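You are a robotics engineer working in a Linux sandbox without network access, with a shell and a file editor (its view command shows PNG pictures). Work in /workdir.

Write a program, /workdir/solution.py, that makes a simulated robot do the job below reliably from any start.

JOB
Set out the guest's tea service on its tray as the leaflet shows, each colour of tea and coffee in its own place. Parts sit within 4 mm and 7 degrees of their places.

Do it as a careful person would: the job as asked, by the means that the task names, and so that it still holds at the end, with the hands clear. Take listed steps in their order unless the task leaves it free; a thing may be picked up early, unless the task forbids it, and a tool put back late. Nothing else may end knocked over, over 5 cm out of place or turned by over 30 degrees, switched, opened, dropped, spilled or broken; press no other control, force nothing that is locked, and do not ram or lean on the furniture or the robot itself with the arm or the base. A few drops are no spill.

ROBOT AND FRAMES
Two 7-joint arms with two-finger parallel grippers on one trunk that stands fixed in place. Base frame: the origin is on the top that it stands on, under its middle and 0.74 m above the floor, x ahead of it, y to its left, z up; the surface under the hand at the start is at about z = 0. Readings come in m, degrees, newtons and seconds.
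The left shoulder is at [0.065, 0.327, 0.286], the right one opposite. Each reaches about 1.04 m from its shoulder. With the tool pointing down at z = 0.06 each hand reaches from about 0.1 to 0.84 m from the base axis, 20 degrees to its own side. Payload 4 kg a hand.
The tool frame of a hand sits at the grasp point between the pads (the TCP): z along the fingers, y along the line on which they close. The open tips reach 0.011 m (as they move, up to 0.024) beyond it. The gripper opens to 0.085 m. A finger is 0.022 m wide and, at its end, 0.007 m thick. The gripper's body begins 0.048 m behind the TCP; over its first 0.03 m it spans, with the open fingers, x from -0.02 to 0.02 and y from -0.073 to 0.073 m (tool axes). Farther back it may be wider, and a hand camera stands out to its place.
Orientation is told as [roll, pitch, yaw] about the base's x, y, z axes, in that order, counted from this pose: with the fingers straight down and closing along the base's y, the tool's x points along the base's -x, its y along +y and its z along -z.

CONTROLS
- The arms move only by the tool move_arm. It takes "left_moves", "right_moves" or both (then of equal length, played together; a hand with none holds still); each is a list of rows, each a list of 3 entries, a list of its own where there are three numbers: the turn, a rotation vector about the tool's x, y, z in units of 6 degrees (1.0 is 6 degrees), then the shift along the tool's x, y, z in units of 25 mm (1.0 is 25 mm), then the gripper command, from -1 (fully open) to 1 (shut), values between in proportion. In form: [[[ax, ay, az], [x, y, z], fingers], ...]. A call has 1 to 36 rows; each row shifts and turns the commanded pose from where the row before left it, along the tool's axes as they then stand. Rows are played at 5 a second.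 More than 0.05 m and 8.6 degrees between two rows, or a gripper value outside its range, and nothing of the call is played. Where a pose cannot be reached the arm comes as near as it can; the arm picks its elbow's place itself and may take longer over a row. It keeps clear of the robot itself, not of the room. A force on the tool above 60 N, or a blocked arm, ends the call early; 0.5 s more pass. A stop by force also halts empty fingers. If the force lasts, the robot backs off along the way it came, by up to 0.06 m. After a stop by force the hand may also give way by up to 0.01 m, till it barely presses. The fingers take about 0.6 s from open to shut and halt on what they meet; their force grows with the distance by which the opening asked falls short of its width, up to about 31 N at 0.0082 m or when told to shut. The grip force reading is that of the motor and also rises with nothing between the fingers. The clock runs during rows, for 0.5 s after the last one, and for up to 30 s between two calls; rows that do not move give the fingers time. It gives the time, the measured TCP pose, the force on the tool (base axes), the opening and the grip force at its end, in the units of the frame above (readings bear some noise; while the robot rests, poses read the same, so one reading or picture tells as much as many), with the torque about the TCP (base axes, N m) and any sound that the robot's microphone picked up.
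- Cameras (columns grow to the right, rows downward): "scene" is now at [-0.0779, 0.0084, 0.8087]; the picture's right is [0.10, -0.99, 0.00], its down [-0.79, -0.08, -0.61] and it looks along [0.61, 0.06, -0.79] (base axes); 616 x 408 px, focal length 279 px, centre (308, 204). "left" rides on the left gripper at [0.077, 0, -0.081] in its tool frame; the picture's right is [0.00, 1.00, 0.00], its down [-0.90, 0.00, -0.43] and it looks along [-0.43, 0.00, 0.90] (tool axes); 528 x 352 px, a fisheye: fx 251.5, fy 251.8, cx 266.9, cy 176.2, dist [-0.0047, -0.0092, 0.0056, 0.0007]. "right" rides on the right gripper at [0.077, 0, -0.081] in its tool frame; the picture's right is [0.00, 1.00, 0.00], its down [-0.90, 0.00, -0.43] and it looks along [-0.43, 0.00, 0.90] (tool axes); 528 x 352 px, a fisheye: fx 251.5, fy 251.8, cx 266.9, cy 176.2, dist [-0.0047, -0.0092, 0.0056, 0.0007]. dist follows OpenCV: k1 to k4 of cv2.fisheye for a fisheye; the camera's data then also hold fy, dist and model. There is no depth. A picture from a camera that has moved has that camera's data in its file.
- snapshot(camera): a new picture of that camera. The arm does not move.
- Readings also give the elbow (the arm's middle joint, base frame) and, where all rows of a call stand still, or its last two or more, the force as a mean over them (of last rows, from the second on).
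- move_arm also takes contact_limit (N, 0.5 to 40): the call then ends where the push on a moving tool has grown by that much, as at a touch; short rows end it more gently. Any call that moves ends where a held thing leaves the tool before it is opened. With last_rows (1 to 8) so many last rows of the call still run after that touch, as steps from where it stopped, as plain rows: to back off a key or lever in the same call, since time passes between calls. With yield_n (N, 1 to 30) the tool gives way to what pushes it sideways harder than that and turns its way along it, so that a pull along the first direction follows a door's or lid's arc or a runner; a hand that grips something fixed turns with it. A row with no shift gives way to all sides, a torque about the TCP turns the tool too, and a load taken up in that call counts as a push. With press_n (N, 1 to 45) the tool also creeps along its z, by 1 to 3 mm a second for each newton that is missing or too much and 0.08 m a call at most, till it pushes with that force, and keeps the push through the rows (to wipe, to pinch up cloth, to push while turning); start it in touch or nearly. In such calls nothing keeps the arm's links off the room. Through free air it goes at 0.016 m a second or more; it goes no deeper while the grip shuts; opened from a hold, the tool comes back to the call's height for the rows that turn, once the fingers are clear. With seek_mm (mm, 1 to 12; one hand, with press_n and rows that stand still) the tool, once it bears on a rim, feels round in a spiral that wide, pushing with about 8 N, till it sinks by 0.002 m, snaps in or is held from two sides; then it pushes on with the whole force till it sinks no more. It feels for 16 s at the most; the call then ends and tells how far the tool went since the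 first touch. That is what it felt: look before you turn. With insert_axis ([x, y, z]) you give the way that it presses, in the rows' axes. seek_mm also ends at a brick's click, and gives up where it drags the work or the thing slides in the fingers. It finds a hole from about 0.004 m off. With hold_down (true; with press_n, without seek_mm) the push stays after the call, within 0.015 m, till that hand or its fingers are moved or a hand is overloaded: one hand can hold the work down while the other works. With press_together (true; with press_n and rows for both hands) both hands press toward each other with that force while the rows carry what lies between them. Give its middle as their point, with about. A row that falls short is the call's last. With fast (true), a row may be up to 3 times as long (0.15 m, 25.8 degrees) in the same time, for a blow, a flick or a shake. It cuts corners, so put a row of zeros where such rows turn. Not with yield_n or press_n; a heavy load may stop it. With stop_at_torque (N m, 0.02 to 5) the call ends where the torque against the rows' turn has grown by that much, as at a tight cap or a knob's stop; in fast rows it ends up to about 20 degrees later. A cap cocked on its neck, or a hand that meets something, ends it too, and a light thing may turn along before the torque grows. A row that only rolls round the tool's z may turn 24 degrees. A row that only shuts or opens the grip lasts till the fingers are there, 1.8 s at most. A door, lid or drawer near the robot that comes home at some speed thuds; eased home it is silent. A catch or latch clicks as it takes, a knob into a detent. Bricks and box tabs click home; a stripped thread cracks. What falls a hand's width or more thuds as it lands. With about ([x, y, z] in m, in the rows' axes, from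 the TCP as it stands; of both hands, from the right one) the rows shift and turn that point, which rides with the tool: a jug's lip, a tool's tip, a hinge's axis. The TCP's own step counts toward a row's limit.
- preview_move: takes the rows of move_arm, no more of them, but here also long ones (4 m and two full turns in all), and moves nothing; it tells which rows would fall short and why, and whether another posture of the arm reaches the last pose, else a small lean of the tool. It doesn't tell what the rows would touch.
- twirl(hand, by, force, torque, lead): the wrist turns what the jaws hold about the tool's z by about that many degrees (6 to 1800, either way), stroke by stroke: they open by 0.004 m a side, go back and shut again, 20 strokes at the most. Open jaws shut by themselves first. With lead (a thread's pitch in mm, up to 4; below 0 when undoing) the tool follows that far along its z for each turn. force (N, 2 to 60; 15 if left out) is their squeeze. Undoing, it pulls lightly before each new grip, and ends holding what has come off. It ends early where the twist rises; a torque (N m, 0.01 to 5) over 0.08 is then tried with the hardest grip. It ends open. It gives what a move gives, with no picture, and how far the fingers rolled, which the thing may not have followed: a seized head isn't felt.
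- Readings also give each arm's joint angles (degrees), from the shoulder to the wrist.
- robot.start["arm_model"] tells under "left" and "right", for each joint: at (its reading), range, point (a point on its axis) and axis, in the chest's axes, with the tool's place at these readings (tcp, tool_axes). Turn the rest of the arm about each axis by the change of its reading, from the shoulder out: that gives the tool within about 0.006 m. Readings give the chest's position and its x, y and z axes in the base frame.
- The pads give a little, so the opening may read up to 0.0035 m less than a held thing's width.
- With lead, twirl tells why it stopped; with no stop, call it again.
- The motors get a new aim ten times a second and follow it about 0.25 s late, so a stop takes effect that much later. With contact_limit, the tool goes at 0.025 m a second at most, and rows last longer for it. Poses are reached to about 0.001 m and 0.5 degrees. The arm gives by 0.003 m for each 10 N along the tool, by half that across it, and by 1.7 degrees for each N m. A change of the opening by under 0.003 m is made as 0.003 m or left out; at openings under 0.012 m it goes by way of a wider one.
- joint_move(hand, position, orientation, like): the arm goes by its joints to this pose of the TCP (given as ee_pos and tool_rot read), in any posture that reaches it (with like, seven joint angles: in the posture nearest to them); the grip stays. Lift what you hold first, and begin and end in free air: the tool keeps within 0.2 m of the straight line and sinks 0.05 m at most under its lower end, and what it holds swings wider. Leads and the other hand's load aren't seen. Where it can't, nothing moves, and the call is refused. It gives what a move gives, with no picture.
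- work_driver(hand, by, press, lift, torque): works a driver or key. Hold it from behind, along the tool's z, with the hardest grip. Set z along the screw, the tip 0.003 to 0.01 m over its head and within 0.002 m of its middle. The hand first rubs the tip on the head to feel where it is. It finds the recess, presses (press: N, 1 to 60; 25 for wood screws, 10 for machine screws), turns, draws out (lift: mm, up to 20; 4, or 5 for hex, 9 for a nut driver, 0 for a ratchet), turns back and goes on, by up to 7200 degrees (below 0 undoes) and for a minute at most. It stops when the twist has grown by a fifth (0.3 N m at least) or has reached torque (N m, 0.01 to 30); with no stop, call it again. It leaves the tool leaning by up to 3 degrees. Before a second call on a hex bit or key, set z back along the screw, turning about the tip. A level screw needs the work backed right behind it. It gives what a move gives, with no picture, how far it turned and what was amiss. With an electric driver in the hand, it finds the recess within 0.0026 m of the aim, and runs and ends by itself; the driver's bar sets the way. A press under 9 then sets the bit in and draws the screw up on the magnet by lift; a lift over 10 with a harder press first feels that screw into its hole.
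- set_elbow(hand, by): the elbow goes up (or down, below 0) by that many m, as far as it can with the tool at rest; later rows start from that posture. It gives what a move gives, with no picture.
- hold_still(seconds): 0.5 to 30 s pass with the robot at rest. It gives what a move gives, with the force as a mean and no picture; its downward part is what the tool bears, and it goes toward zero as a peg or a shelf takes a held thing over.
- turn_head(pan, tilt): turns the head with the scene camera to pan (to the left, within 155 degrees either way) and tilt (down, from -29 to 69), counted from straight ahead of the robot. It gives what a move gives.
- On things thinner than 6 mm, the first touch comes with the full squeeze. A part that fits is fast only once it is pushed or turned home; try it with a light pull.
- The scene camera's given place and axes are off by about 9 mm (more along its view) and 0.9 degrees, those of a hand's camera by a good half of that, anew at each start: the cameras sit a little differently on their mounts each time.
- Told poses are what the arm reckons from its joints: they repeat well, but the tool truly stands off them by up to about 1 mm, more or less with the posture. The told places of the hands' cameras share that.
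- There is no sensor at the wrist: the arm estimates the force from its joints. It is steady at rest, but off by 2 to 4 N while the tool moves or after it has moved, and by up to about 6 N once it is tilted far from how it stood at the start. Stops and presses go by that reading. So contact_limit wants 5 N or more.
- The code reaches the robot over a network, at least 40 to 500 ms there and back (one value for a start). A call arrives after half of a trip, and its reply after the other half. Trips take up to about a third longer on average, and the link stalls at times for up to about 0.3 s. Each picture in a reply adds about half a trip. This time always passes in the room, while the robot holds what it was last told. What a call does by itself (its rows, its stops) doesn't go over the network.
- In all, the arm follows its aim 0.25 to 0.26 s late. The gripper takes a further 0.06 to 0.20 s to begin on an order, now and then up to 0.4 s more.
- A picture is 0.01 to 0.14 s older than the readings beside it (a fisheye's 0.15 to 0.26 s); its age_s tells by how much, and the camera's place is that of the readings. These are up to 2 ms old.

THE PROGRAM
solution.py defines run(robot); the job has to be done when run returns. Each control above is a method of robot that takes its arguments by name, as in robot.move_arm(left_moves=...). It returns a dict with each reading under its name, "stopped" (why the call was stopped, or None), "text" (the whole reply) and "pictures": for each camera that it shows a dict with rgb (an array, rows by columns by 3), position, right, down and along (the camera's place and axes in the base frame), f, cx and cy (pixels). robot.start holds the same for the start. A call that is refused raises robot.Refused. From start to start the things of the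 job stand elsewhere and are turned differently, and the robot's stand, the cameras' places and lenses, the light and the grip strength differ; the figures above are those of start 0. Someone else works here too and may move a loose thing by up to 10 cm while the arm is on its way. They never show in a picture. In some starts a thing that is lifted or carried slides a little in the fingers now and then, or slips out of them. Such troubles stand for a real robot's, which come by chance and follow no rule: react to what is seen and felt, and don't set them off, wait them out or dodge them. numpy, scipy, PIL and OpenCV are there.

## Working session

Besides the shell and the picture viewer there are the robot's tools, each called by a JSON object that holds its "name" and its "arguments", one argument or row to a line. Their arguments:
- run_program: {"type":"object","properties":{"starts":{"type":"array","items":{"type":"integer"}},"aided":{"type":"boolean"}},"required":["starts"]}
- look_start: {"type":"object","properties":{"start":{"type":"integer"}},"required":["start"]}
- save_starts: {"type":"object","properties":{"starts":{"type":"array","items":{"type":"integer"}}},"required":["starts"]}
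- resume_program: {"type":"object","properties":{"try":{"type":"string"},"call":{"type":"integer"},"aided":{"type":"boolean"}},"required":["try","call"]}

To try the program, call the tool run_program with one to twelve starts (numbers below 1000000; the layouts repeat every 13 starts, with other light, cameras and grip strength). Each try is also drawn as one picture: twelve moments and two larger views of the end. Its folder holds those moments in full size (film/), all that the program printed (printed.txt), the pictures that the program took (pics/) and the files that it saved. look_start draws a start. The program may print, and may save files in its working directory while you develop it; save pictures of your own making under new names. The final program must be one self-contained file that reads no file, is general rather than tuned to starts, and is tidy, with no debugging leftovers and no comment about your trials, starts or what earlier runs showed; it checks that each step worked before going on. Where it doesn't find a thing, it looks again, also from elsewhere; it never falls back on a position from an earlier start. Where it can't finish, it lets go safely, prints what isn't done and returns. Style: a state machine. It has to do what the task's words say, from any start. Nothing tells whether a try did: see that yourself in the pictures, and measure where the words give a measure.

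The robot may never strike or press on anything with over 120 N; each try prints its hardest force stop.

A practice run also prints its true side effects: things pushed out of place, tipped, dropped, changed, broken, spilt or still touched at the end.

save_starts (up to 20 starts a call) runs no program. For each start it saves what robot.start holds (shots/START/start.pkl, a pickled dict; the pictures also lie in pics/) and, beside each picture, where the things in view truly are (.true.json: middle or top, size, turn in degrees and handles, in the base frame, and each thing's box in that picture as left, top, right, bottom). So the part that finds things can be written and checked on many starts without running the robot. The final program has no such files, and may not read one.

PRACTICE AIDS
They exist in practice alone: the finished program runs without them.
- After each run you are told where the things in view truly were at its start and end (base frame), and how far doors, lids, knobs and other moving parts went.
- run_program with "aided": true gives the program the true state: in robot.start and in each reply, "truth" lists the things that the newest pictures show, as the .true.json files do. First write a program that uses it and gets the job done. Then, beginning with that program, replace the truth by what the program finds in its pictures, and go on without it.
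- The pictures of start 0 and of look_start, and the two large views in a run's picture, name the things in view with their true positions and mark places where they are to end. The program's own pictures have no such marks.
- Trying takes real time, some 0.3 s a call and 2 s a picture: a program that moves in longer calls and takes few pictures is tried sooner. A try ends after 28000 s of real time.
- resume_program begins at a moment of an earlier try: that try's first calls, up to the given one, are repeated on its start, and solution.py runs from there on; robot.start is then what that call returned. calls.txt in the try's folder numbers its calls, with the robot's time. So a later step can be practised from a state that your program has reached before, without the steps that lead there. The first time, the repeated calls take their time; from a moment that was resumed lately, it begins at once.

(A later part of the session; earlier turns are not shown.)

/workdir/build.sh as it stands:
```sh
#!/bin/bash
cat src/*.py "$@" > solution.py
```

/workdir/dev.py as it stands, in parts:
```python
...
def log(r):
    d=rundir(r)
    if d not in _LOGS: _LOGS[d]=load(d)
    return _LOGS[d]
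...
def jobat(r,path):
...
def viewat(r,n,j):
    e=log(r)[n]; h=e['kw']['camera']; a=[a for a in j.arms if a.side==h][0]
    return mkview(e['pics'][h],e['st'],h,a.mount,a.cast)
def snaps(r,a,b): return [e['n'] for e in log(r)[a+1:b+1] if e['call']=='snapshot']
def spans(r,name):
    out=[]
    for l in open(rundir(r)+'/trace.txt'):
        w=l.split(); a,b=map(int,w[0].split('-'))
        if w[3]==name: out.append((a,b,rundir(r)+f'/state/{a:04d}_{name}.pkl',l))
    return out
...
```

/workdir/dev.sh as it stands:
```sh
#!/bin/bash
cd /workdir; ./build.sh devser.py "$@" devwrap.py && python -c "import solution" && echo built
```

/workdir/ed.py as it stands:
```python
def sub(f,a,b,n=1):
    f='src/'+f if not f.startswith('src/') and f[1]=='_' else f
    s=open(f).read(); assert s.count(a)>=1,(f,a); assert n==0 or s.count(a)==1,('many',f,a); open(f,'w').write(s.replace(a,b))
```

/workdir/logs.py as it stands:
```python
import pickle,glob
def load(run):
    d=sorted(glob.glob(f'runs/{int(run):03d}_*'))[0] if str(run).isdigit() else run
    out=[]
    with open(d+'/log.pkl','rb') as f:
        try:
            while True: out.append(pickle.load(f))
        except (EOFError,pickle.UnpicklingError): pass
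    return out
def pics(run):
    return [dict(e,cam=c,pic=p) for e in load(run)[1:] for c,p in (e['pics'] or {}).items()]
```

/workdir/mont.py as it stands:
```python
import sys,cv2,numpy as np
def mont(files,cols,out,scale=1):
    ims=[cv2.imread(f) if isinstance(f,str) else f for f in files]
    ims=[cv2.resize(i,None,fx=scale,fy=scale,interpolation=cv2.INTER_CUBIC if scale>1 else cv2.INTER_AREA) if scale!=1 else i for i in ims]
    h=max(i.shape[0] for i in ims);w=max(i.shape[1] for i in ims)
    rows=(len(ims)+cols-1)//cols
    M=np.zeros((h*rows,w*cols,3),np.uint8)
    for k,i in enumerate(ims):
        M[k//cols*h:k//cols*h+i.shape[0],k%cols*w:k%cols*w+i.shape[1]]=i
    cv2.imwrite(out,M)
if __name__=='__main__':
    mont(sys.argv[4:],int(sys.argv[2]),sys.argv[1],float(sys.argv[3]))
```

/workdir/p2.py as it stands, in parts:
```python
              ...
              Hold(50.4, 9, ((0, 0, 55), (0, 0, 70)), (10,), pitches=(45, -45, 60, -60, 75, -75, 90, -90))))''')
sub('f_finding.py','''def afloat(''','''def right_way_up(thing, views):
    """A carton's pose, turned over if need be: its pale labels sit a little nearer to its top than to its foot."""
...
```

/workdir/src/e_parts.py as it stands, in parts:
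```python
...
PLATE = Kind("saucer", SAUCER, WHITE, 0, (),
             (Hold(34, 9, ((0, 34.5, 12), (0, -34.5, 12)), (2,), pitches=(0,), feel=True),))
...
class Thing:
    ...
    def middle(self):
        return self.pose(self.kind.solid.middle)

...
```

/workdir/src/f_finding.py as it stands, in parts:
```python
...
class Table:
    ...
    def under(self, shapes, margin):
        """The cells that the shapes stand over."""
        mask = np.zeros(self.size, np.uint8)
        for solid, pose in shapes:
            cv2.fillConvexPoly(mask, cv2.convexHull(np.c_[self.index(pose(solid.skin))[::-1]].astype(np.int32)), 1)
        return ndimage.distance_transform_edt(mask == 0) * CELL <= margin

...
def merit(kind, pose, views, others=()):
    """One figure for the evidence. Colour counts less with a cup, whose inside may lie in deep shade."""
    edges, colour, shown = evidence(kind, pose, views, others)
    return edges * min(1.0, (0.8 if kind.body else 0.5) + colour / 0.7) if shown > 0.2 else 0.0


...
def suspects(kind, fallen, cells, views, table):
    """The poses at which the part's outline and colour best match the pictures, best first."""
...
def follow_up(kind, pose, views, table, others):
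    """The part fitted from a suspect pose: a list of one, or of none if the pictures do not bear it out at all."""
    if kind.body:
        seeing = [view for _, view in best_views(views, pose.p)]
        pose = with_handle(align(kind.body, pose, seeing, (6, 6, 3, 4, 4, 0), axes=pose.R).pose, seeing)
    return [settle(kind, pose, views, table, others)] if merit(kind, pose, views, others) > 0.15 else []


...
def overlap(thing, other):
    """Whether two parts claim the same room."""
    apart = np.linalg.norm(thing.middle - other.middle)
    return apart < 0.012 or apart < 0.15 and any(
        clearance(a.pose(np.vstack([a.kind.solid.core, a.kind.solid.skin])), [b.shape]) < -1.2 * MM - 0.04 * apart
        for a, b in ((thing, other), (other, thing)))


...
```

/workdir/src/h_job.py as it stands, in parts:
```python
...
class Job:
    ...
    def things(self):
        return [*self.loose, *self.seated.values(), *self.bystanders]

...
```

```bash
cd /workdir && sed -n 312,338p src/h_job.py; cat src/e_parts.py; cat t66.py; cat e6a.py e6.py
```

```text
        self.use(self.arm_for(thing.middle))
        views = self.look_at(thing.middle, 0.22, (60, 120, 180, 240, 300))
        self.find(views, near=thing.middle)
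        if thing.kind.body:
            thing.pose = with_handle(thing.pose, views)
        for other in self.loose + self.bystanders:
            if other is not thing and clearance(thing.middle[None], [other.shape], 0.08) < 0.08:
                other.pose = (self.measure(other, views) or other).pose
        seen = self.measure(thing, views, more=tumbled(thing.kind, thing.middle, views, self.table, self.covers(thing)))
        if seen is None:
            self.lose(thing)
        else:
            thing.pose = right_way_up(thing, seen.pose, views) if thing.kind.thin and seen.fallen else seen.pose
            thing.studied = True
            self.recheck(views, [place for place, other in self.seated.items()
                                 if clearance(thing.middle[None], [other.shape], 0.08) < 0.08])
        return State.CHOOSE

    def inspect(self):
        """Looks over the finished tray; what has left its place is sought and set in again."""
        self.use(self.arm_for(self.tray.p))
        views = self.look_at(self.tray.p, 0.28, (110, 250, 180))
        self.refit_tray(self.tray.p, views, self.shapes())
        self.recheck(views, list(self.seated))
        return State.CHOOSE if self.open_places() and self.may_try("inspect", 2) else State.FINISH

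    # ---- states: planning


# --------------------------------------------------------------------------- the parts and their places

PITCHES = (0, 10, -10, 20, -20, *range(30, 136, 15), *range(-30, -136, -15))
FROM_BELOW = (*range(120, 181, 15), *range(-120, -180, -15))
ALONG = (0, 20, -20, 38, -38)
ALL_ROUND = tuple(range(-180, 180, 15))


@dataclass(frozen=True)
class Hold:
    """How the jaws take a part, in mm and degrees in the part's frame.

    The finger tips pass one of the spots by one of the depths and to one of the sides. The jaws close along y (along z
    if endwise), turned by one of the yaws, and lean about that line by one of the pitches. With feel, the tips first
    touch down."""

    width: float
    squeeze: float
    spots: tuple
    depths: tuple
    yaws: tuple = (0,)
    pitches: tuple = PITCHES
    sides: tuple = (0,)
    endwise: bool = False
    feel: bool = False


@dataclass(frozen=True, eq=False)
class Kind:
    """A sort of part.

    fold: in how many turns about its upright axis it looks the same (0 for round).
    lying: the tilts at which it rests when it has fallen over, and rolls: its turns about its own axis then.
    body: the part without its handle.
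    sign: points (mm) on a plate's notch or print, which tell its top from its foot."""

    name: str
    solid: Solid
    hue: Hue
    fold: int
    lying: tuple = ()
    holds: tuple = ()
    body: Solid = None
    rolls: tuple = (0,)
    sign: tuple = ()

    @property
    def thin(self):
        """Whether the part is a thin plate, which stands only in its holder or its slot."""
        return any(hold.width < 6 for hold in self.holds)

    @property
    def turns(self):
        return [Pose(R=about(EZ, yaw)) for yaw in range(0, 360, 360 // (self.fold or 24))]


def by_ends(height):
    """The hold by foot and top, for a part that lies with no room at its sides."""
    return Hold(height, 3, ((0, 0, height / 2),), (6, 3), (0, 180), (0,), endwise=True)


def face(xs, zs):
    """Points in the middle plane of a plate."""
    return tuple(itertools.product(xs, [0], zs))


def by_edges(width, spots, square, **way):
    """The holds for a plate that lies flat: the tips touch down beside it by a corner, or at the square pitches."""
    return tuple(Hold(width, 4, spots, (depth,), pitches=pitches, feel=True, **way)
                 for depth, pitches in ((-9.5, (45, -45)), (1, square)))


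BY_SIDES = (Hold(37.2, 3, ((0, 0, 46),), (10, 7, 4)), by_ends(50))
BY_WAIST = (Hold(28.4, 4.5, ((0, 0, 15),), (6, 3, 0)), by_ends(28.5),
            Hold(36.2, 4, ((0, 0, 0.5),), (8, 5), pitches=FROM_BELOW))

LOWER = Kind("lower divider", LOWER_DIVIDER, Hue((0.14, -0.28), (0.2, -0.6), 0.06), 2, (90,),
             (Hold(3, 3, face((0, 20, -20), [24]), (8,)),
              *by_edges(32, face(ALONG, [16]), (0,), yaws=(0, 180), endwise=True)),
             rolls=(90, -90), sign=face((-2, 2), range(22, 29)))
UPPER = Kind("upper divider", UPPER_DIVIDER, Hue((0.36, -0.03), (0.78, -0.24), 0.105), 2, (90,),
             (Hold(3, 3, face((20, -20), [30]), (10,)),
              *by_edges(40, face(ALONG, [20]), (0,), yaws=(0, 180), endwise=True)),
             rolls=(90, -90), sign=face((-2, 2), range(4, 12)))
BREAKFAST = Kind("breakfast tea", CARTON, Hue((0.65, -0.06), (1.1, -0.08), 0.08), 4, (90, 180), BY_SIDES)
MINT = Kind("mint tea", CARTON, Hue((-0.35, -0.29), (-0.6, -0.5), 0.07), 4, (90, 180), BY_SIDES)
CAMOMILE = Kind("camomile tea", CARTON, Hue((0.13, -0.72), (0.17, -1.15), 0.07), 4, (90, 180), BY_SIDES)
BERRY = Kind("berry tea", CARTON, Hue((0.23, 0.4), (0.42, 0.7), 0.07), 4, (90, 180), BY_SIDES)
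MILK = Kind("milk pot", MILK_POT, Hue((0.0, 0.0), (-0.05, 0.09), 0.035), 0, (79, 180),
            (Hold(36.4, 4.0, ((0, 0, 25.5),), (13, 9, 6)), by_ends(26),
             Hold(29.5, 4.5, ((0, 0, 8),), (4, 1), pitches=FROM_BELOW)))
TEAL = Kind("teal capsule", CAPSULE, Hue((-0.7, 0.03), (-2.6, 0.1), 0.14), 0, (102, 141, 180), BY_WAIST)
GOLD = Kind("gold capsule", CAPSULE, Hue((0.12, -0.42), (0.25, -1.1), 0.09), 0, (102, 141, 180), BY_WAIST)
WELCOME = Kind("welcome card", CARD, Hue((0.0, -0.04), (0.025, -0.085), 0.022), 2, (90,),
               (Hold(4, 4, ((0, 0, 72),), (12,)), *by_edges(60, face([0], (45, 60, 25, 75, 10)), (90, -90), yaws=(90,))),
               rolls=(90, -90), sign=face(range(-18, 19, 3), range(54, 78, 2)))
WATER = Kind("water bottle", BOTTLE, Hue((-0.22, 0.17), (-0.36, 0.25), 0.03), 0, (90,),
             (Hold(29, 12, ((0, 0, 125.5),), (11,), pitches=(0, 10, -10, 20, -20)),
              Hold(50.4, 9, ((0, 0, 55), (0, 0, 70)), (10,), pitches=(45, -45, 60, -60, 75, -75, 90, -90))))
PLATE = Kind("saucer", SAUCER, WHITE, 0, (),
             (Hold(34, 9, ((0, 34.5, 12), (0, -34.5, 12)), (2,), pitches=(0,), feel=True),))
COFFEE_CUP = Kind("cup", CUP, WHITE, 1, (86,),
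                  (Hold(56, 9, ((0, 0, 48), (0, 0, 36), (0, 0, 26)), (16, 8, 4), yaws=ALL_ROUND),
                   Hold(56, 9, ((0, 0, 28),), (8,), (0, 180), ALL_ROUND, sides=(17, -17), endwise=True)),
                  CUP_BODY, (50, -50))

DIVIDERS = (LOWER, UPPER)

# Things of the room that are no part of the job, and have to be left alone.
BYSTANDERS = [Kind("case", CASE, Hue((-0.06, -0.19), (-0.11, -0.28), 0.04), 2),
              Kind("booklet", BOOKLET, Hue((-0.025, -0.02), (0.035, -0.07), 0.035, light=(1.2, 1.45)), 2),
              Kind("beaker", BEAKER, Hue((0.0, 0.05), (0.02, -0.03), 0.06, light=(0.7, 0.45)), 0)]


@dataclass(eq=False)
class Thing:
    """A part where it was seen last; studied once it has been looked at there from all sides.

    merit tells whether the pictures show such a part there at all, rank which of two fits is the truer."""

    kind: Kind
    pose: Pose
    merit: float = 0.0
    rank: float = 0.0
    studied: bool = False

    @property
    def fallen(self):
        return self.pose.tilt > 35

    @property
    def upright(self):
        return self.pose.tilt < 9

    @property
    def middle(self):
        return self.pose(self.kind.solid.middle)

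    @property
    def shape(self):
        return self.kind.solid, self.pose


@dataclass(frozen=True, eq=False)
class Place:
    """Where a part belongs, in mm and degrees in the tray's frame.

    entry is how deep the part goes in, and leeway how far short of that it may stop and still count as in.
    drops are the heights from which it may be let go there."""

    kind: Kind
    at: tuple
    yaw: float
    entry: float
    leeway: float = 2.2
    drops: tuple = (0,)

    def on(self, tray):
        return tray @ level(*np.array(self.at) * MM, self.yaw)

    def holds(self, thing, tray):
        """Whether the part sits in this place."""
        off = self.on(tray).inverse @ thing.pose
        return (thing.kind is self.kind and np.hypot(*off.p[:2]) < 4 * MM and abs(off.p[2]) < 3 * MM and off.tilt < 6
                and (not self.kind.fold or abs(wrap(off.yaw, 360 / self.kind.fold)) < 6))


def carton_place(kind, x, y):
    return Place(kind, (BOX[0] + 24.2 * x, BOX[1] + 24.2 * y, 8), 0, 40, 10, drops=(0, 3, 6))


LEAFLET_STEPS = [
    Place(LOWER, (*BOX, 8), 90, 26, 4),
    Place(UPPER, (*BOX, 8), 0, 32, 4),
    carton_place(BREAKFAST, -1, -1), carton_place(MINT, -1, 1),
    carton_place(CAMOMILE, 1, -1), carton_place(BERRY, 1, 1),
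    *(Place(kind, (CAPSULE_ROWS[kind.name], column, 7), 0, 8)
      for kind in (MILK, TEAL, GOLD) for column in CAPSULE_COLUMNS),
    *(Place(WATER, (*pocket, 7), 0, 20, 10) for pocket in BOTTLE_POCKETS),
    Place(WELCOME, (*CARD_SLOT, 7.5), 90, 20, 10),
    *(Place(PLATE, (*pocket, 7), 0, 8) for pocket in SAUCER_POCKETS),
    *(Place(COFFEE_CUP, (*pocket, 16), 90, 5) for pocket in SAUCER_POCKETS),
]
# t66.py RUN:state:n ... : offline find/study on the views of that state, then the chain of plans as if each move worked
from dev import *
def d(t,P): return f"{P(t.kind.solid.middle).round(3)} z{P.R[:,2].round(2)} y{P.R[:,1].round(2)}"
if os.environ.get('STEPS'):
    _m=Job.missing; ST=eval(os.environ['STEPS'])
    Job.open_places=lambda self:[LEAFLET_STEPS[i] for i in ST if LEAFLET_STEPS[i] not in self.seated]
    Job.missing=lambda self:list((Counter(p.kind for p in LEAFLET_STEPS if p not in self.seated)-Counter(t.kind for t in self.loose)).elements())
for arg in sys.argv[1:]:
    r,name,n=arg.split(':'); a,b,f,l=[s for s in spans(r,name) if s[0]==int(n)][0]
    j=jobat(r,f); V=[viewat(r,n,j) for n in snaps(r,a,b)]; j.look_at=lambda *a:V; j.use=lambda a:None; t0=time.time()
    for k in list(j.tries):
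        if isinstance(k,(tuple,Place)): del j.tries[k]
    print('==',arg); st=getattr(j,name)(); n0=len(j.seated); fresh=True
    for i in range(14):
        if st is State.STUDY:
            if fresh: st=j.study(); fresh=False
            else: j.subject.studied=True; st=State.CHOOSE
        elif st is State.APPROACH:
            p=j.plan; t=p.thing; fresh=False
            print(f"  {time.time()-t0:.0f}s {t.kind.name} {p.arm.side} c{p.cost:.1f} w{p.hold.width} from {d(t,t.pose)} tool{(t.pose@p.grip).R[:,2].round(2)}\n        to {d(t,p.goal)} tool{(p.goal@p.grip).R[:,2].round(2)} open {p.taking},{p.leaving}",'PLACE'*bool(p.place)); t0=time.time()
            if p.place and not os.environ.get('STEPS') or not j.open_places()[1:] and p.place: break
            t.pose,t.studied=p.goal,False; j.tries[t.kind,'set aside']+=1; st=State.CHOOSE
        elif st in(State.CHOOSE,State.DETOUR): st=getattr(j,st.name.lower())()
        else: print('  ->',st); break
SEED,MOST,STEPS,DROP=3,16,[12,13,14,15,16],{15:2,16:4}

# ---- dev: practise recovery: let go of parts in mid-carry; skip those that are not recovered
_carry,_choose,_finish,_survey=Job.carry,Job.choose,Job.finish,Job.survey
_ALL=list(LEAFLET_STEPS)
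_D=dict(skipped=[],cur=None)
Job.open_places=lambda self:[_ALL[i] for i in STEPS if _ALL[i] not in self.seated and _ALL[i] not in _D['skipped']]
def _missing(self):
    kinds=Counter(p.kind for p in _ALL if p not in self.seated and p not in _D['skipped'])-Counter(t.kind for t in self.loose)
    return list(kinds.elements())
Job.missing=_missing
def _todo(job):
    if 'rng' not in _D:
        _D['rng']=g=np.random.default_rng(int(abs(job.rig.robot.start['left_ee_pos'][0])*1e4)+SEED)
        _D['todo']=[_ALL[i] for i in STEPS for _ in range(int(DROP.get(i,0)+g.uniform()))]
    return _D['todo']
def _end(job,word):
    if _D['cur']: place,n=_D['cur']; print(f'EVENT {place.kind.name} {n}-{REC.n} {word}'); _D['cur']=None
def choose(self):
    if _D['cur'] and not any(t.kind is _D['cur'][0].kind and (self.table.on_tray(t.middle) or not t.upright) for t in self.loose) and _D['cur'][0] in self.seated and not self.missing(): _end(self,'ok')
    if self.open_places() and self.tries[self.open_places()[0]]>MOST: return State.FINISH
    return _choose(self)
def survey(self):
    if self.table is not None:
        if not self.may_try(('resurvey',self.open_places()[0]),1): return State.FINISH
        self.tries['survey']=1
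    return _survey(self)
def finish(self):
    if not self.open_places() or self.table is None or self.held is not None: return _finish(self)
    place=self.open_places()[0]; print(f'FAILED {place.kind.name} at {REC.n}'); _end(self,'FAILED'); _D['skipped'].append(place); self.last_seen=[]; self.tries['recover']=0
    s=self.subject
    if s in self.loose and s.kind is place.kind: self.loose.remove(s); self.bystanders.append(s)
    return State.CHOOSE
def carry(self):
    plan,arm=self.plan,self.arm
    if plan.place in _todo(self) and (not _D['cur'] or _D['cur'][0] is plan.place) and self.misses==0 and arm.pose.apart(plan.thing.pose@plan.grip,[(0,0,0)])<.01:
        _end(self,'ok'); self.tries[plan.place]=1; self.tries['recover']=0
        _D['todo'].remove(plan.place); solid=plan.thing.kind.solid
        loads,obstacles=[(hand(round(arm.opening/MM)),Pose()),(solid,self.held)],self.obstacles(but=plan.thing)
        arm.go(arm.aimed.shifted(EZ*0.012),pace=0.006,rest=0)
        poses,last,joints=[],arm.aimed,arm.joints
        for goal in carrying_route(arm,plan.goal.shifted(EZ*(plan.entry+HEADROOM))@self.held.inverse,obstacles,loads):
            part,joints=arm.line(last,goal,joints,0.015); poses+=part; last=goal
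        k=int(_D['rng'].uniform(.15,.95)*len(poses))
        _D['cur']=(plan.place,REC.n)
        if k>3 and arm.play(poses[:k-2]): raise Trouble('real slip')
        arm.asked=min(arm.opening+0.012,FULL_OPEN); arm.play(poses[max(k-2,0):k+2])
        raise Trouble(f'let go at {(arm.pose@self.held).p.round(3)}')
    return _carry(self)
Job.carry,Job.choose,Job.finish,Job.survey=carry,choose,finish,survey
```

```bash
cd /workdir && ./dev.sh && cat dev.py t63.py && time STEPS='[12,13,14,15,16]' python3 t66.py 031_start52:search:289
```

```text
built
import pickle,sys,glob,os,json,time
exec(''.join(open(f).read() for f in sorted(glob.glob('src/*.py'))))
from logs import pics,load
from mont import mont
from geo import gam,hit
np.set_printoptions(precision=4,suppress=True,linewidth=200)
def toolpose(s,h): return Pose(s[h+'_ee_pos'],Rotation.from_euler('xyz',s[h+'_tool_rot'],degrees=True).as_matrix()@DOWN)
exec(open('devser.py').read())
from types import SimpleNamespace as NS
def mkview(pic,st,h,mount=None,cast=np.zeros(2)):
    v=View(pic,NS(pose=toolpose(st,h),opening=st[h+'_opening'],cast=cast,mount=mount or _NOM,calibrated=mount is not None)); v.picture=pic; v.hand=h; return v
def mk(e,M=None):
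    v=mkview(e['pic'],e['st'],e['cam'],M and Pose(*M[e['cam']])); v.tag=e['tag']; v.n=e['n']; return v
SURV=['runs/013_start1']+sorted(glob.glob('runs/014_*'))
def survey(d):
    "views, tray, truth of a survey run"
    P=[p for p in pics(d) if p['call']=='snapshot']
    T={}
    for e in load(d)[1:]:
        for t in e['st'].get('truth') or []: T[(t['name'],tuple(t['centre']))]=t
    c=d+'/cal2.pkl'
    if not os.path.exists(c):
        t=[t for t in T.values() if t['name']=='tea tray'][0]; M={}; TR={}
        for h in('right','left'):
            V=[mk(p) for p in P if p['cam']==h]; m,f=calibrate(V,_NOM,level(*t["centre"][:2],0,t["yaw"]-90),False); M[h]=(m.p,m.R); TR[h]=(f.pose.p,f.pose.R)
            print(d,h,round(f.support,2),((f.pose.p[:2]-t['centre'][:2])/MM).round(1),round(f.pose.yaw,2),m.p/MM)
        pickle.dump((M,TR),open(c,'wb'))
    M,TR=pickle.load(open(c,'rb'))
    V=[mk(p,M) for p in P]; tray=Pose(*TR['left'])
    for h in M:
        c=colour_cast([v for v in V if v.hand==h and v.tag=='cal'],tray)
        for v in V:
            if v.hand==h: v.cast=c
    return V,tray,list(T.values())
def draw(v,items,scale=2,g=.7):
    I=cv2.resize(gam(v.picture['rgb'][:,:,::-1],g),None,fx=scale,fy=scale,interpolation=cv2.INTER_CUBIC)
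    for S,P,*name in items:
        p,_=visible_outline(S,P,v)
        for q in (v.project(P(S.middle))[None] if 0 else v.project(p)): cv2.circle(I,tuple(((q+.5)*scale-.5).round().astype(int).tolist()),1,(0,0,255),-1)
        if name and len(p): cv2.putText(I,name[0],tuple((v.project(p).max(0)*scale).astype(int).tolist()),0,.4,(0,0,0))
    return I
def crop(v,S,P,size=200,dots=True):
    p,t=S.outline(P.inverse(v.eye)); px=v.project(P(p)); c=(px.min(0)+px.max(0))/2; h=(px.max(0)-px.min(0)).max()*.75; s=size/2/h
    im=cv2.warpAffine(gam(v.picture['rgb'][:,:,::-1]),np.array([[s,0,size/2-c[0]*s],[0,s,size/2-c[1]*s]]),(size,size),flags=cv2.INTER_CUBIC)
    if dots:
        for q in (px-c)*s+size/2: cv2.circle(im,tuple(int(round(a)) for a in q),1,(0,0,255),-1)
    return im
def rundir(r): return sorted(glob.glob(f'runs/{int(r):03d}_*'))[0] if str(r).isdigit() else ('runs/'+r if not r.startswith('runs/') else r)
_LOGS={}
def log(r):
    d=rundir(r)
    if d not in _LOGS: _LOGS[d]=load(d)
    return _LOGS[d]
def states(r,name=''): return [(int(os.path.basename(f)[:4]),os.path.basename(f)[5:-4],f) for f in sorted(glob.glob(rundir(r)+f'/state/*{name}.pkl'))]
def jobat(r,path):
    L=log(r); n=int(os.path.basename(path)[:4])
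    class Rb: start=dict(L[0]['start'])
    if 'arm_model' not in Rb.start: Rb.start['arm_model']=load(16)[0]['start']['arm_model']
    j=_restore(Job(Rb),path)
    if j.table and not j.bystanders and int(rundir(r)[5:8])<20: j.bystanders=[Thing(k,j.tray@P) for k,P in zip(BYSTANDERS,(level(-.016,-.547,0),level(.162,-.501,0,95),level(.162,-.595,0)))]
    if n: j.rig.readings.update(L[n]['st'])
    if int(rundir(r)[5:8])<18 and j.table:
        for a in j.arms: a.mount=Pose(*recal(r,j.tray)[a.side])
    return j
def viewat(r,n,j):
    e=log(r)[n]; h=e['kw']['camera']; a=[a for a in j.arms if a.side==h][0]
    return mkview(e['pics'][h],e['st'],h,a.mount,a.cast)
def snaps(r,a,b): return [e['n'] for e in log(r)[a+1:b+1] if e['call']=='snapshot']
def spans(r,name):
    out=[]
    for l in open(rundir(r)+'/trace.txt'):
        w=l.split(); a,b=map(int,w[0].split('-'))
        if w[3]==name: out.append((a,b,rundir(r)+f'/state/{a:04d}_{name}.pkl',l))
    return out
def recal(r,tray):
    c=rundir(r)+'/cal2.pkl'
    if not os.path.exists(c):
        a,b,_,_=spans(r,'survey')[0]; M={}
        for h in('left','right'):
            V=[mkview(log(r)[n]['pics'][h],log(r)[n]['st'],h) for n in snaps(r,a,b) if log(r)[n]['kw']['camera']==h]
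            m,f=calibrate(V,_NOM,tray,False); M[h]=(m.p,m.R); print('recal',r,h,f.support,f.pose.p-tray.p)
        pickle.dump(M,open(c,'wb'))
    return pickle.load(open(c,'rb'))
def show(r,ns,items=lambda j,v:[],st=None,cols=3,scale=1.25,out='v/a.png'):
    ims=[]; S=states(r)
    for n in ns:
        f=st or [s for s in S if s[0]<n][-1][2]; j=jobat(r,f); v=viewat(r,n,j); I=draw(v,items(j,v),scale); cv2.putText(I,str(n),(5,20),0,.7,(0,0,255),2); ims.append(I)
    while len(ims)%cols: ims.append(ims[0]*0)
    cv2.imwrite(out,np.vstack([np.hstack(ims[i:i+cols]) for i in range(0,len(ims),cols)]))
def planinfo(r,f):
    j=jobat(r,f); p=j.plan; th=p.thing; T=th.pose@p.grip; G=p.goal@p.grip
    d=lambda P:f'{P.p.round(3)} z{P.R[:,2].round(2)} x{P.R[:,0].round(2)}'
    print(os.path.basename(f),p.arm.side,'cost',round(p.cost,1),'open',p.taking,p.leaving,'place',bool(p.place),'\n  part',d(th.pose),'\n  goal',d(p.goal),'\n  tool',d(T),'\n  toolgoal',d(G),'\n  grip',(p.grip.p/MM).round(),p.grip.R[:,2].round(2),p.grip.R[:,1].round(2))
# t63.py RUN:n:x,y[,z][:half_mm] ... : plain crops around a point, with beliefs drawn
from dev import *
ims=[]
for arg in sys.argv[1:]:
    r,ns,p,*h=arg.split(':'); p=np.r_[[float(a) for a in p.split(',')],.025][:3]; half=float(h[0])*MM if h else .06
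    for n in map(int,ns.split(',')):
        S=states(r); j=jobat(r,[s for s in S if s[0]<n][-1][2]); v=viewat(r,n,j)
        c=v.project(p); h_=np.linalg.norm(v.project(p+v.axes[0]*half)-c); size=380; s=size/2/h_
        im=cv2.warpAffine(gam(v.picture['rgb'][:,:,::-1]),np.array([[s,0,size/2-c[0]*s],[0,s,size/2-c[1]*s]]),(size,size),flags=cv2.INTER_CUBIC)
        for t in j.things():
            if np.linalg.norm(t.middle-p)<half*1.5:
                for q in (v.project(visible_outline(*t.shape,v)[0])-c)*s+size/2: cv2.circle(im,tuple(int(round(a)) for a in q),1,(0,0,255),-1)
        cv2.putText(im,f'{r[-2:]}:{n}',(5,20),0,.7,(0,0,255),2); ims.append(im)
    print(r,n,[(t['name'],t['centre'],t.get('yaw'),t.get('tilt')) for t in log(r)[n]['st'].get('truth') or [] if np.linalg.norm(t['centre']-p)<half])
while len(ims)%4: ims.append(ims[0]*0)
cv2.imwrite('v/a.png',np.vstack([np.hstack(ims[i:i+4]) for i in range(0,len(ims),4)]))
== 031_start52:search:289
  -> State.SURVEY
real	0m17.903s
user	0m18.084s
sys	0m0.112s
```

```bash
cd /workdir && ls runs | tail -30; cat runs/031_start52/trace.txt | tail -40
```

```text
027_start60
028_start52
028_start53
028_start54
028_start56
028_start57
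028_start58
028_start60
028_start61
029_start64
029_start65
029_start66
029_start67
029_start69
029_start70
029_start71
029_start72
029_start73
029_start74
029_start75
029_start76
030_start73
031_start52
031_start53
031_start54
031_start56
031_start57
031_start58
031_start60
031_start61
186-188 t463 cpu0 seat -> RELEASE 
188-192 t470 cpu0 release -> VERIFY 
192-193 t470 cpu0 verify -> CHOOSE 
193-193 t470 cpu0 choose -> CHOOSE 
193-193 t470 cpu0 choose -> STUDY 
193-204 t495 cpu5 study -> CHOOSE 
204-204 t495 cpu0 choose -> DETOUR 
204-204 t495 cpu0 detour -> APPROACH 
204-211 t511 cpu0 approach -> GRASP 
211-216 t520 cpu0 grasp -> CARRY 
216-219 t526 cpu0 carry -> AIM 
219-220 t526 cpu0 aim -> SEAT 
220-222 t532 cpu0 seat -> RELEASE 
222-226 t538 cpu0 release -> VERIFY 
226-227 t538 cpu0 verify -> CHOOSE 
227-227 t538 cpu1 choose -> STUDY 
227-238 t571 cpu2 study -> CHOOSE 
238-238 t571 cpu2 choose -> APPROACH saucer right cost 1.2 at [ 0.489 -0.244  0.019] tilt 0 lean 0,0 
238-245 t590 cpu0 approach -> GRASP 
245-250 t599 cpu0 grasp -> CARRY 
250-253 t604 cpu0 carry -> TROUBLE let go at [ 0.5   -0.208  0.089] 
253-255 t608 cpu0 recover -> CHOOSE 
255-255 t608 cpu0 choose -> SEARCH 
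255-262 t630 cpu0 search -> CHOOSE []
262-262 t630 cpu2 choose -> STUDY 
262-272 t658 cpu1 study -> CHOOSE 
272-272 t658 cpu1 choose -> APPROACH saucer right cost 1.2 at [ 0.491 -0.237  0.019] tilt 0 lean 0,0 
272-279 t674 cpu0 approach -> GRASP 
279-284 t683 cpu0 grasp -> CARRY 
284-287 t691 cpu0 carry -> TROUBLE let go at [ 0.568 -0.013  0.105] 
287-289 t695 cpu0 recover -> CHOOSE 
289-289 t695 cpu0 choose -> SEARCH 
289-297 t720 cpu2 search -> SURVEY ['saucer']
297-335 t819 cpu21 survey -> CHOOSE ['saucer']
335-335 t819 cpu0 choose -> SURVEY 
335-335 t819 cpu0 survey -> FINISH ['saucer']
335-335 t819 cpu0 finish -> CHOOSE 
335-335 t819 cpu0 choose -> INSPECT 
335-341 t860 cpu0 inspect -> FINISH 
341-342 t864 cpu0 finish -> DONE 
```

```bash
cd /workdir && python3 - <<'E'
from dev import *
print(snaps('031_start52',289,297))
E
python3 t63.py 031_start52:291,293,295,297:0.56,-0.06,0.03:100
```

```text
[293, 295, 297]Traceback (most recent call last):
  File "/workdir/t63.py", line 7, in <module>
    S=states(r); j=jobat(r,[s for s in S if s[0]<n][-1][2]); v=viewat(r,n,j)
                                                               ~~~~~~^^^^^^^
  File "/workdir/dev.py", line 66, in viewat
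    e=log(r)[n]; h=e['kw']['camera']; a=[a for a in j.arms if a.side==h][0]
                   ~~~~~~~^^^^^^^^^^
KeyError: 'camera'
```

```bash
cd /workdir && python3 t63.py 031_start52:293,295,297:0.56,-0.06,0.03:100
```

```text
031_start52 297 [('saucer', [0.598, -0.042, 0.021], 109.0, 8), ('saucer', [0.542, -0.067, 0.032], 130.0, 11)]
```

View /workdir/v/a.png

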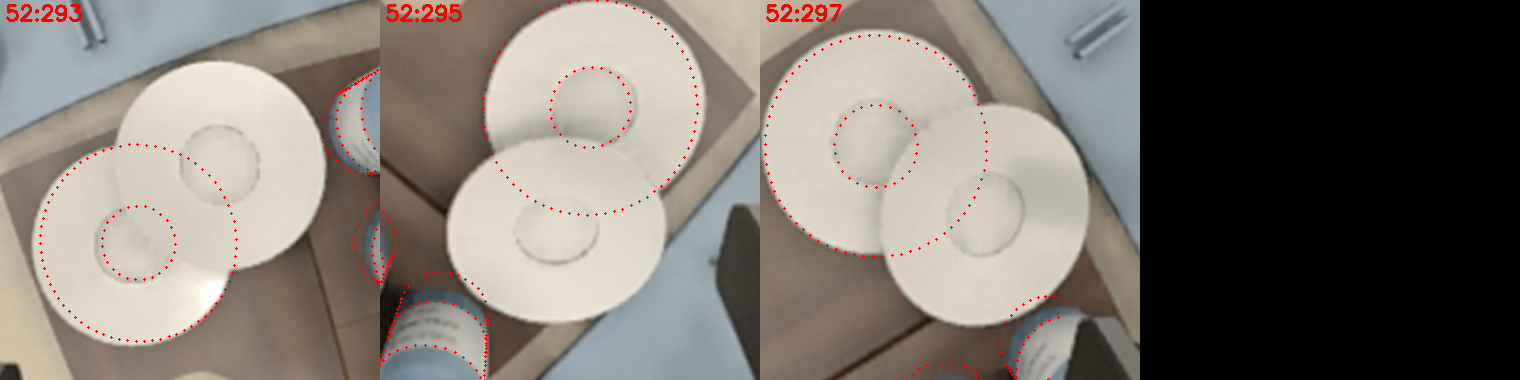

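```bash
cd /workdir && cat > t84.py <<'E'
from dev import *
r='031_start52'; a,b,f,l=[s for s in spans(r,'search') if s[0]==289][0]
j=jobat(r,f); V=[viewat(r,n,j) for n in snaps(r,a,b)]
known=j.things(); table=j.table
print(j.tray.p,j.tray.yaw,[ (t['name'],t['centre'],t.get('yaw')) for t in log(r)[297]['st']['truth'] if t['name'] in('tea tray','water bottle')])
for t in known:
    if np.linalg.norm(t.middle-[.55,-.06,0])<.2: print(t.kind.name,t.middle.round(4))
free = ndimage.binary_dilation(table.top, iterations=2) & ~table.behind_leaflet
taken = [thing.shape for thing in known if not (thing.kind is PLATE and thing in table.filled.values())]
print(len(taken),len(known),len(table.filled))
cells = table.cells[(free & ~table.under(taken, 0)).ravel()]
near=j.last_seen[-1]
cells = cells[np.linalg.norm((cells - near)[:, :2], axis=1) < 0.16]
for pose in suspects(PLATE,False,cells,V,table)[:6]:
    others=[t.shape for t in known if np.linalg.norm(t.pose.p-pose.p)<.15]
    print('suspect',pose.p.round(3),round(merit(PLATE,pose,V,others),2))
    for g in follow_up(PLATE,pose,V,table,others): print('    ',g.middle.round(3),round(g.pose.tilt),round(g.merit,2),[o.kind.name for o in known if overlap(g,o)])
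E
python3 t84.py
```

```text
[0.5301 0.0654 0.    ] -0.005721649229381229 [('tea tray', [0.53, 0.065, 0.017], 90.0)]
cup [ 0.6723 -0.188   0.037 ]
water bottle [ 0.4552 -0.0634  0.073 ]
water bottle [0.4561 0.0041 0.073 ]
welcome card [0.4506 0.0761 0.05  ]
saucer [ 0.5956 -0.0422  0.0173]
20 21 4
suspect [ 0.539 -0.068  0.015] 0.54
     [ 0.542 -0.067  0.033] 10 0.67 ['saucer']
suspect [ 0.599 -0.041  0.016] 0.44
     [ 0.598 -0.042  0.022] 9 0.56 ['saucer']
suspect [ 0.602 -0.041  0.016] 0.31
     [ 0.598 -0.042  0.022] 9 0.56 ['saucer']
suspect [ 0.551 -0.068  0.022] 0.17
     [ 0.542 -0.067  0.033] 10 0.67 ['saucer']
suspect [ 0.605 -0.074  0.016] 0.16
     [ 0.605 -0.075  0.027] 5 0.16 ['saucer']
suspect [ 0.518 -0.035  0.007] 0.03
```

```bash
cd /workdir && python3 - <<'E'
from ed import sub
sub('f_finding.py','''    """Whether two parts claim the same room."""
    apart = np.linalg.norm(thing.middle - other.middle)
    return apart < 0.012 or apart < 0.15 and any(''','''    """Whether two parts claim the same room; a saucer gives way to another one that lies on it."""
    apart = np.linalg.norm(thing.middle - other.middle)
    return apart < 0.012 or apart < 0.15 and {thing.kind, other.kind} != {PLATE} and any(''')
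E
./dev.sh && time STEPS='[12,13,14,15,16]' python3 t66.py 031_start52:search:289; cat t2.py
```

```text
built
== 031_start52:search:289
  30s saucer right c2.3 w34 from [ 0.598 -0.042  0.022] z[-0.14 -0.06  0.99] y[-0.01  1.    0.06] tool[ 0.14  0.06 -0.99]
        to [0.596 0.067 0.017] z[0. 0. 1.] y[-0.26  0.97 -0.  ] tool[-0. -0. -1.] open 44,44 PLACE
  0s saucer right c9.8 w34 from [ 0.542 -0.067  0.033] z[-0.15 -0.08  0.99] y[ 0.18 -0.98 -0.06] tool[ 0.15  0.08 -0.99]
        to [ 0.596 -0.043  0.017] z[0. 0. 1.] y[ 0. -1.  0.] tool[-0. -0. -1.] open 48,44 PLACE
from dev import *
from multiprocessing import Pool
ALL=[LOWER,UPPER,BREAKFAST,MINT,CAMOMILE,BERRY,MILK,MILK,TEAL,TEAL,GOLD,GOLD,WELCOME,WATER,WATER,PLATE,PLATE,COFFEE_CUP,COFFEE_CUP]
def job(d):
    cv2.setNumThreads(1)
    V,tray,T=survey(d); t0=time.time(); o=''
    tb=Table(tray,[v for v in V if v.tag!='cal']); t1=time.time()
    F=detect(ALL,V,tb,[]); w=list(ALL)
    for f in F: w.remove(f.kind)
    tb.map_clutter(V,F)
    o+=f"{d[-7:]} {t1-t0:.1f}+{time.time()-t1:.1f}s missing {[k.name for k in w]} mats {[(m.pieces[0].half[:2]*2).round(3).tolist() for m,p in tb.mats]}\n"
    R=[]
    for f in F:
        t=min(T,key=lambda t:np.linalg.norm(f.middle-t['centre'])); e=np.linalg.norm(f.middle-t['centre'])/MM
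        R.append((f.kind.name,f.merit))
        if f.pose.tilt>0 or 3.5<e<20 or(e>=20 and f.kind not in(MILK,TEAL)) or (f.kind.fold and abs(wrap(f.pose.yaw-t['yaw'],360/f.kind.fold))>4): o+=f"    {f.kind.name} {f.middle.round(3)} tilt {f.pose.tilt:.0f} yaw {f.pose.yaw:.0f} m {f.merit:.2f}"+(f" | err {e:.1f} tilt {t['tilt']} yaw {t['yaw']}\n" if e<20 else "\n")
    false=[(g.kind.name,g.merit) for g in [] if not any(overlap(g,f) for f in F)]
    M=np.full(tb.size+(3,),40,np.uint8); M[tb.top]=(150,190,210); M[tb.under(tb.mats,0)]=(200,150,100); M[tb.under([(TRAY,tray)],0)]=(40,60,100); M[tb.behind_leaflet]=230; M[tb.index(tb.clutter)]=(0,0,255)
    M[tb.under([f.shape for f in F],0)]=(0,160,0)
    pickle.dump([(ALL.index(f.kind),f.pose.p,f.pose.R) for f in F],open(d+'/found.pkl','wb'))
    return o,R,false,M[::-1,::-1].copy()
if __name__=='__main__':
    with Pool(2) as p: res=p.map(job,[SURV[int(i)] for i in sys.argv[1:]] or SURV,1)
    print(''.join(r[0] for r in res))
    for n in dict.fromkeys(k.name for k in ALL):
        a=np.array([x[1] for r in res for x in r[1] if x[0]==n]); b=sorted([x[1] for r in res for x in r[2] if x[0]==n])[-3:]
        if len(a): print(n.ljust(14),np.percentile(a,[0,10,50]).round(2),'false',np.array(b).round(2).tolist())
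    mont([r[3] for r in res],3,'v/a.png')
real	0m30.673s
user	0m30.851s
sys	0m0.112s
```

```bash
cd /workdir && sed -i "s/tb=Table(tray,\[v for v in V if v.tag!='cal'\])/tb=Table(tray,[v for v in V if v.tag!='cal'],{})/" t2.py && time python3 t2.py
```

```text
_start1 4.1+30.4s missing [] mats [[0.219, 0.315], [0.222, 0.318]]
    teal capsule [0.723 0.723 0.02 ] tilt 19 yaw 2 m 0.64
    cup [ 0.678 -0.08   0.026] tilt 86 yaw -30 m 0.55 | err 1.1 tilt 86 yaw -30.0
start13 3.3+17.2s missing [] mats [[0.318, 0.221], [0.318, 0.216]]
start15 2.9+17.5s missing [] mats [[0.216, 0.315], [0.216, 0.315]]
    gold capsule [0.711 0.736 0.017] tilt 19 yaw 1 m 0.58 | err 2.4 tilt 19 yaw -109.0
start17 3.4+24.0s missing [] mats [[0.219, 0.315], [0.216, 0.315]]
    gold capsule [0.631 0.736 0.019] tilt 19 yaw -1 m 0.63 | err 0.9 tilt 19 yaw -176.0
start18 3.0+35.6s missing [] mats [[0.318, 0.219], [0.318, 0.219]]
start19 3.4+20.9s missing [] mats [[0.315, 0.219], [0.315, 0.216]]
    teal capsule [0.723 0.876 0.02 ] tilt 14 yaw -0 m 0.68
    cup [0.738 0.098 0.027] tilt 9 yaw -16 m 0.54 | err 11.3 tilt 0 yaw 133.0
start21 3.1+20.5s missing [] mats [[0.219, 0.316], [0.318, 0.219]]
    gold capsule [0.726 0.709 0.021] tilt 20 yaw -2 m 0.66 | err 1.9 tilt 20 yaw -142.0
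start22 3.1+21.3s missing [] mats [[0.216, 0.315], [0.219, 0.318]]
    gold capsule [0.721 0.787 0.021] tilt 22 yaw -0 m 0.66 | err 1.2 tilt 22 yaw -140.0
start23 2.8+27.4s missing [] mats [[0.216, 0.315], [0.222, 0.318]]
    cup [0.726 0.016 0.022] tilt 86 yaw -149 m 0.43 | err 0.9 tilt 86 yaw -148.0
start24 3.3+18.5s missing [] mats [[0.319, 0.22], [0.315, 0.216]]
    welcome card [ 0.584 -0.274  0.052] tilt 0 yaw 93 m 0.56 | err 3.9 tilt 0 yaw 93.0
start25 2.8+16.4s missing [] mats [[0.216, 0.315], [0.219, 0.318]]
    gold capsule [0.72  0.658 0.021] tilt 21 yaw 0 m 0.67 | err 2.1 tilt 22 yaw 83.0

lower divider  [0.75 0.75 0.78] false []
upper divider  [0.77 0.78 0.81] false []
breakfast tea  [0.69 0.74 0.78] false []
mint tea       [0.68 0.7  0.74] false []
camomile tea   [0.8  0.81 0.82] false []
berry tea      [0.61 0.69 0.76] false []
milk pot       [0.63 0.69 0.77] false []
teal capsule   [0.64 0.73 0.76] false []
gold capsule   [0.58 0.66 0.76] false []
welcome card   [0.56 0.62 0.68] false []
water bottle   [0.51 0.58 0.64] false []
saucer         [0.66 0.7  0.74] false []
cup            [0.43 0.56 0.64] false []
real	2m35.192s
user	4m41.530s
sys	0m1.094s
```

```bash
cd /workdir && cp -r src src_v7 && echo "SEED,MOST,STEPS,DROP=4,16,[12,13,14,15,16,17,18],{15:1,16:3,17:1,18:1}" > e6a.py && ./dev.sh e6a.py e6.py
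```

```text
built
```

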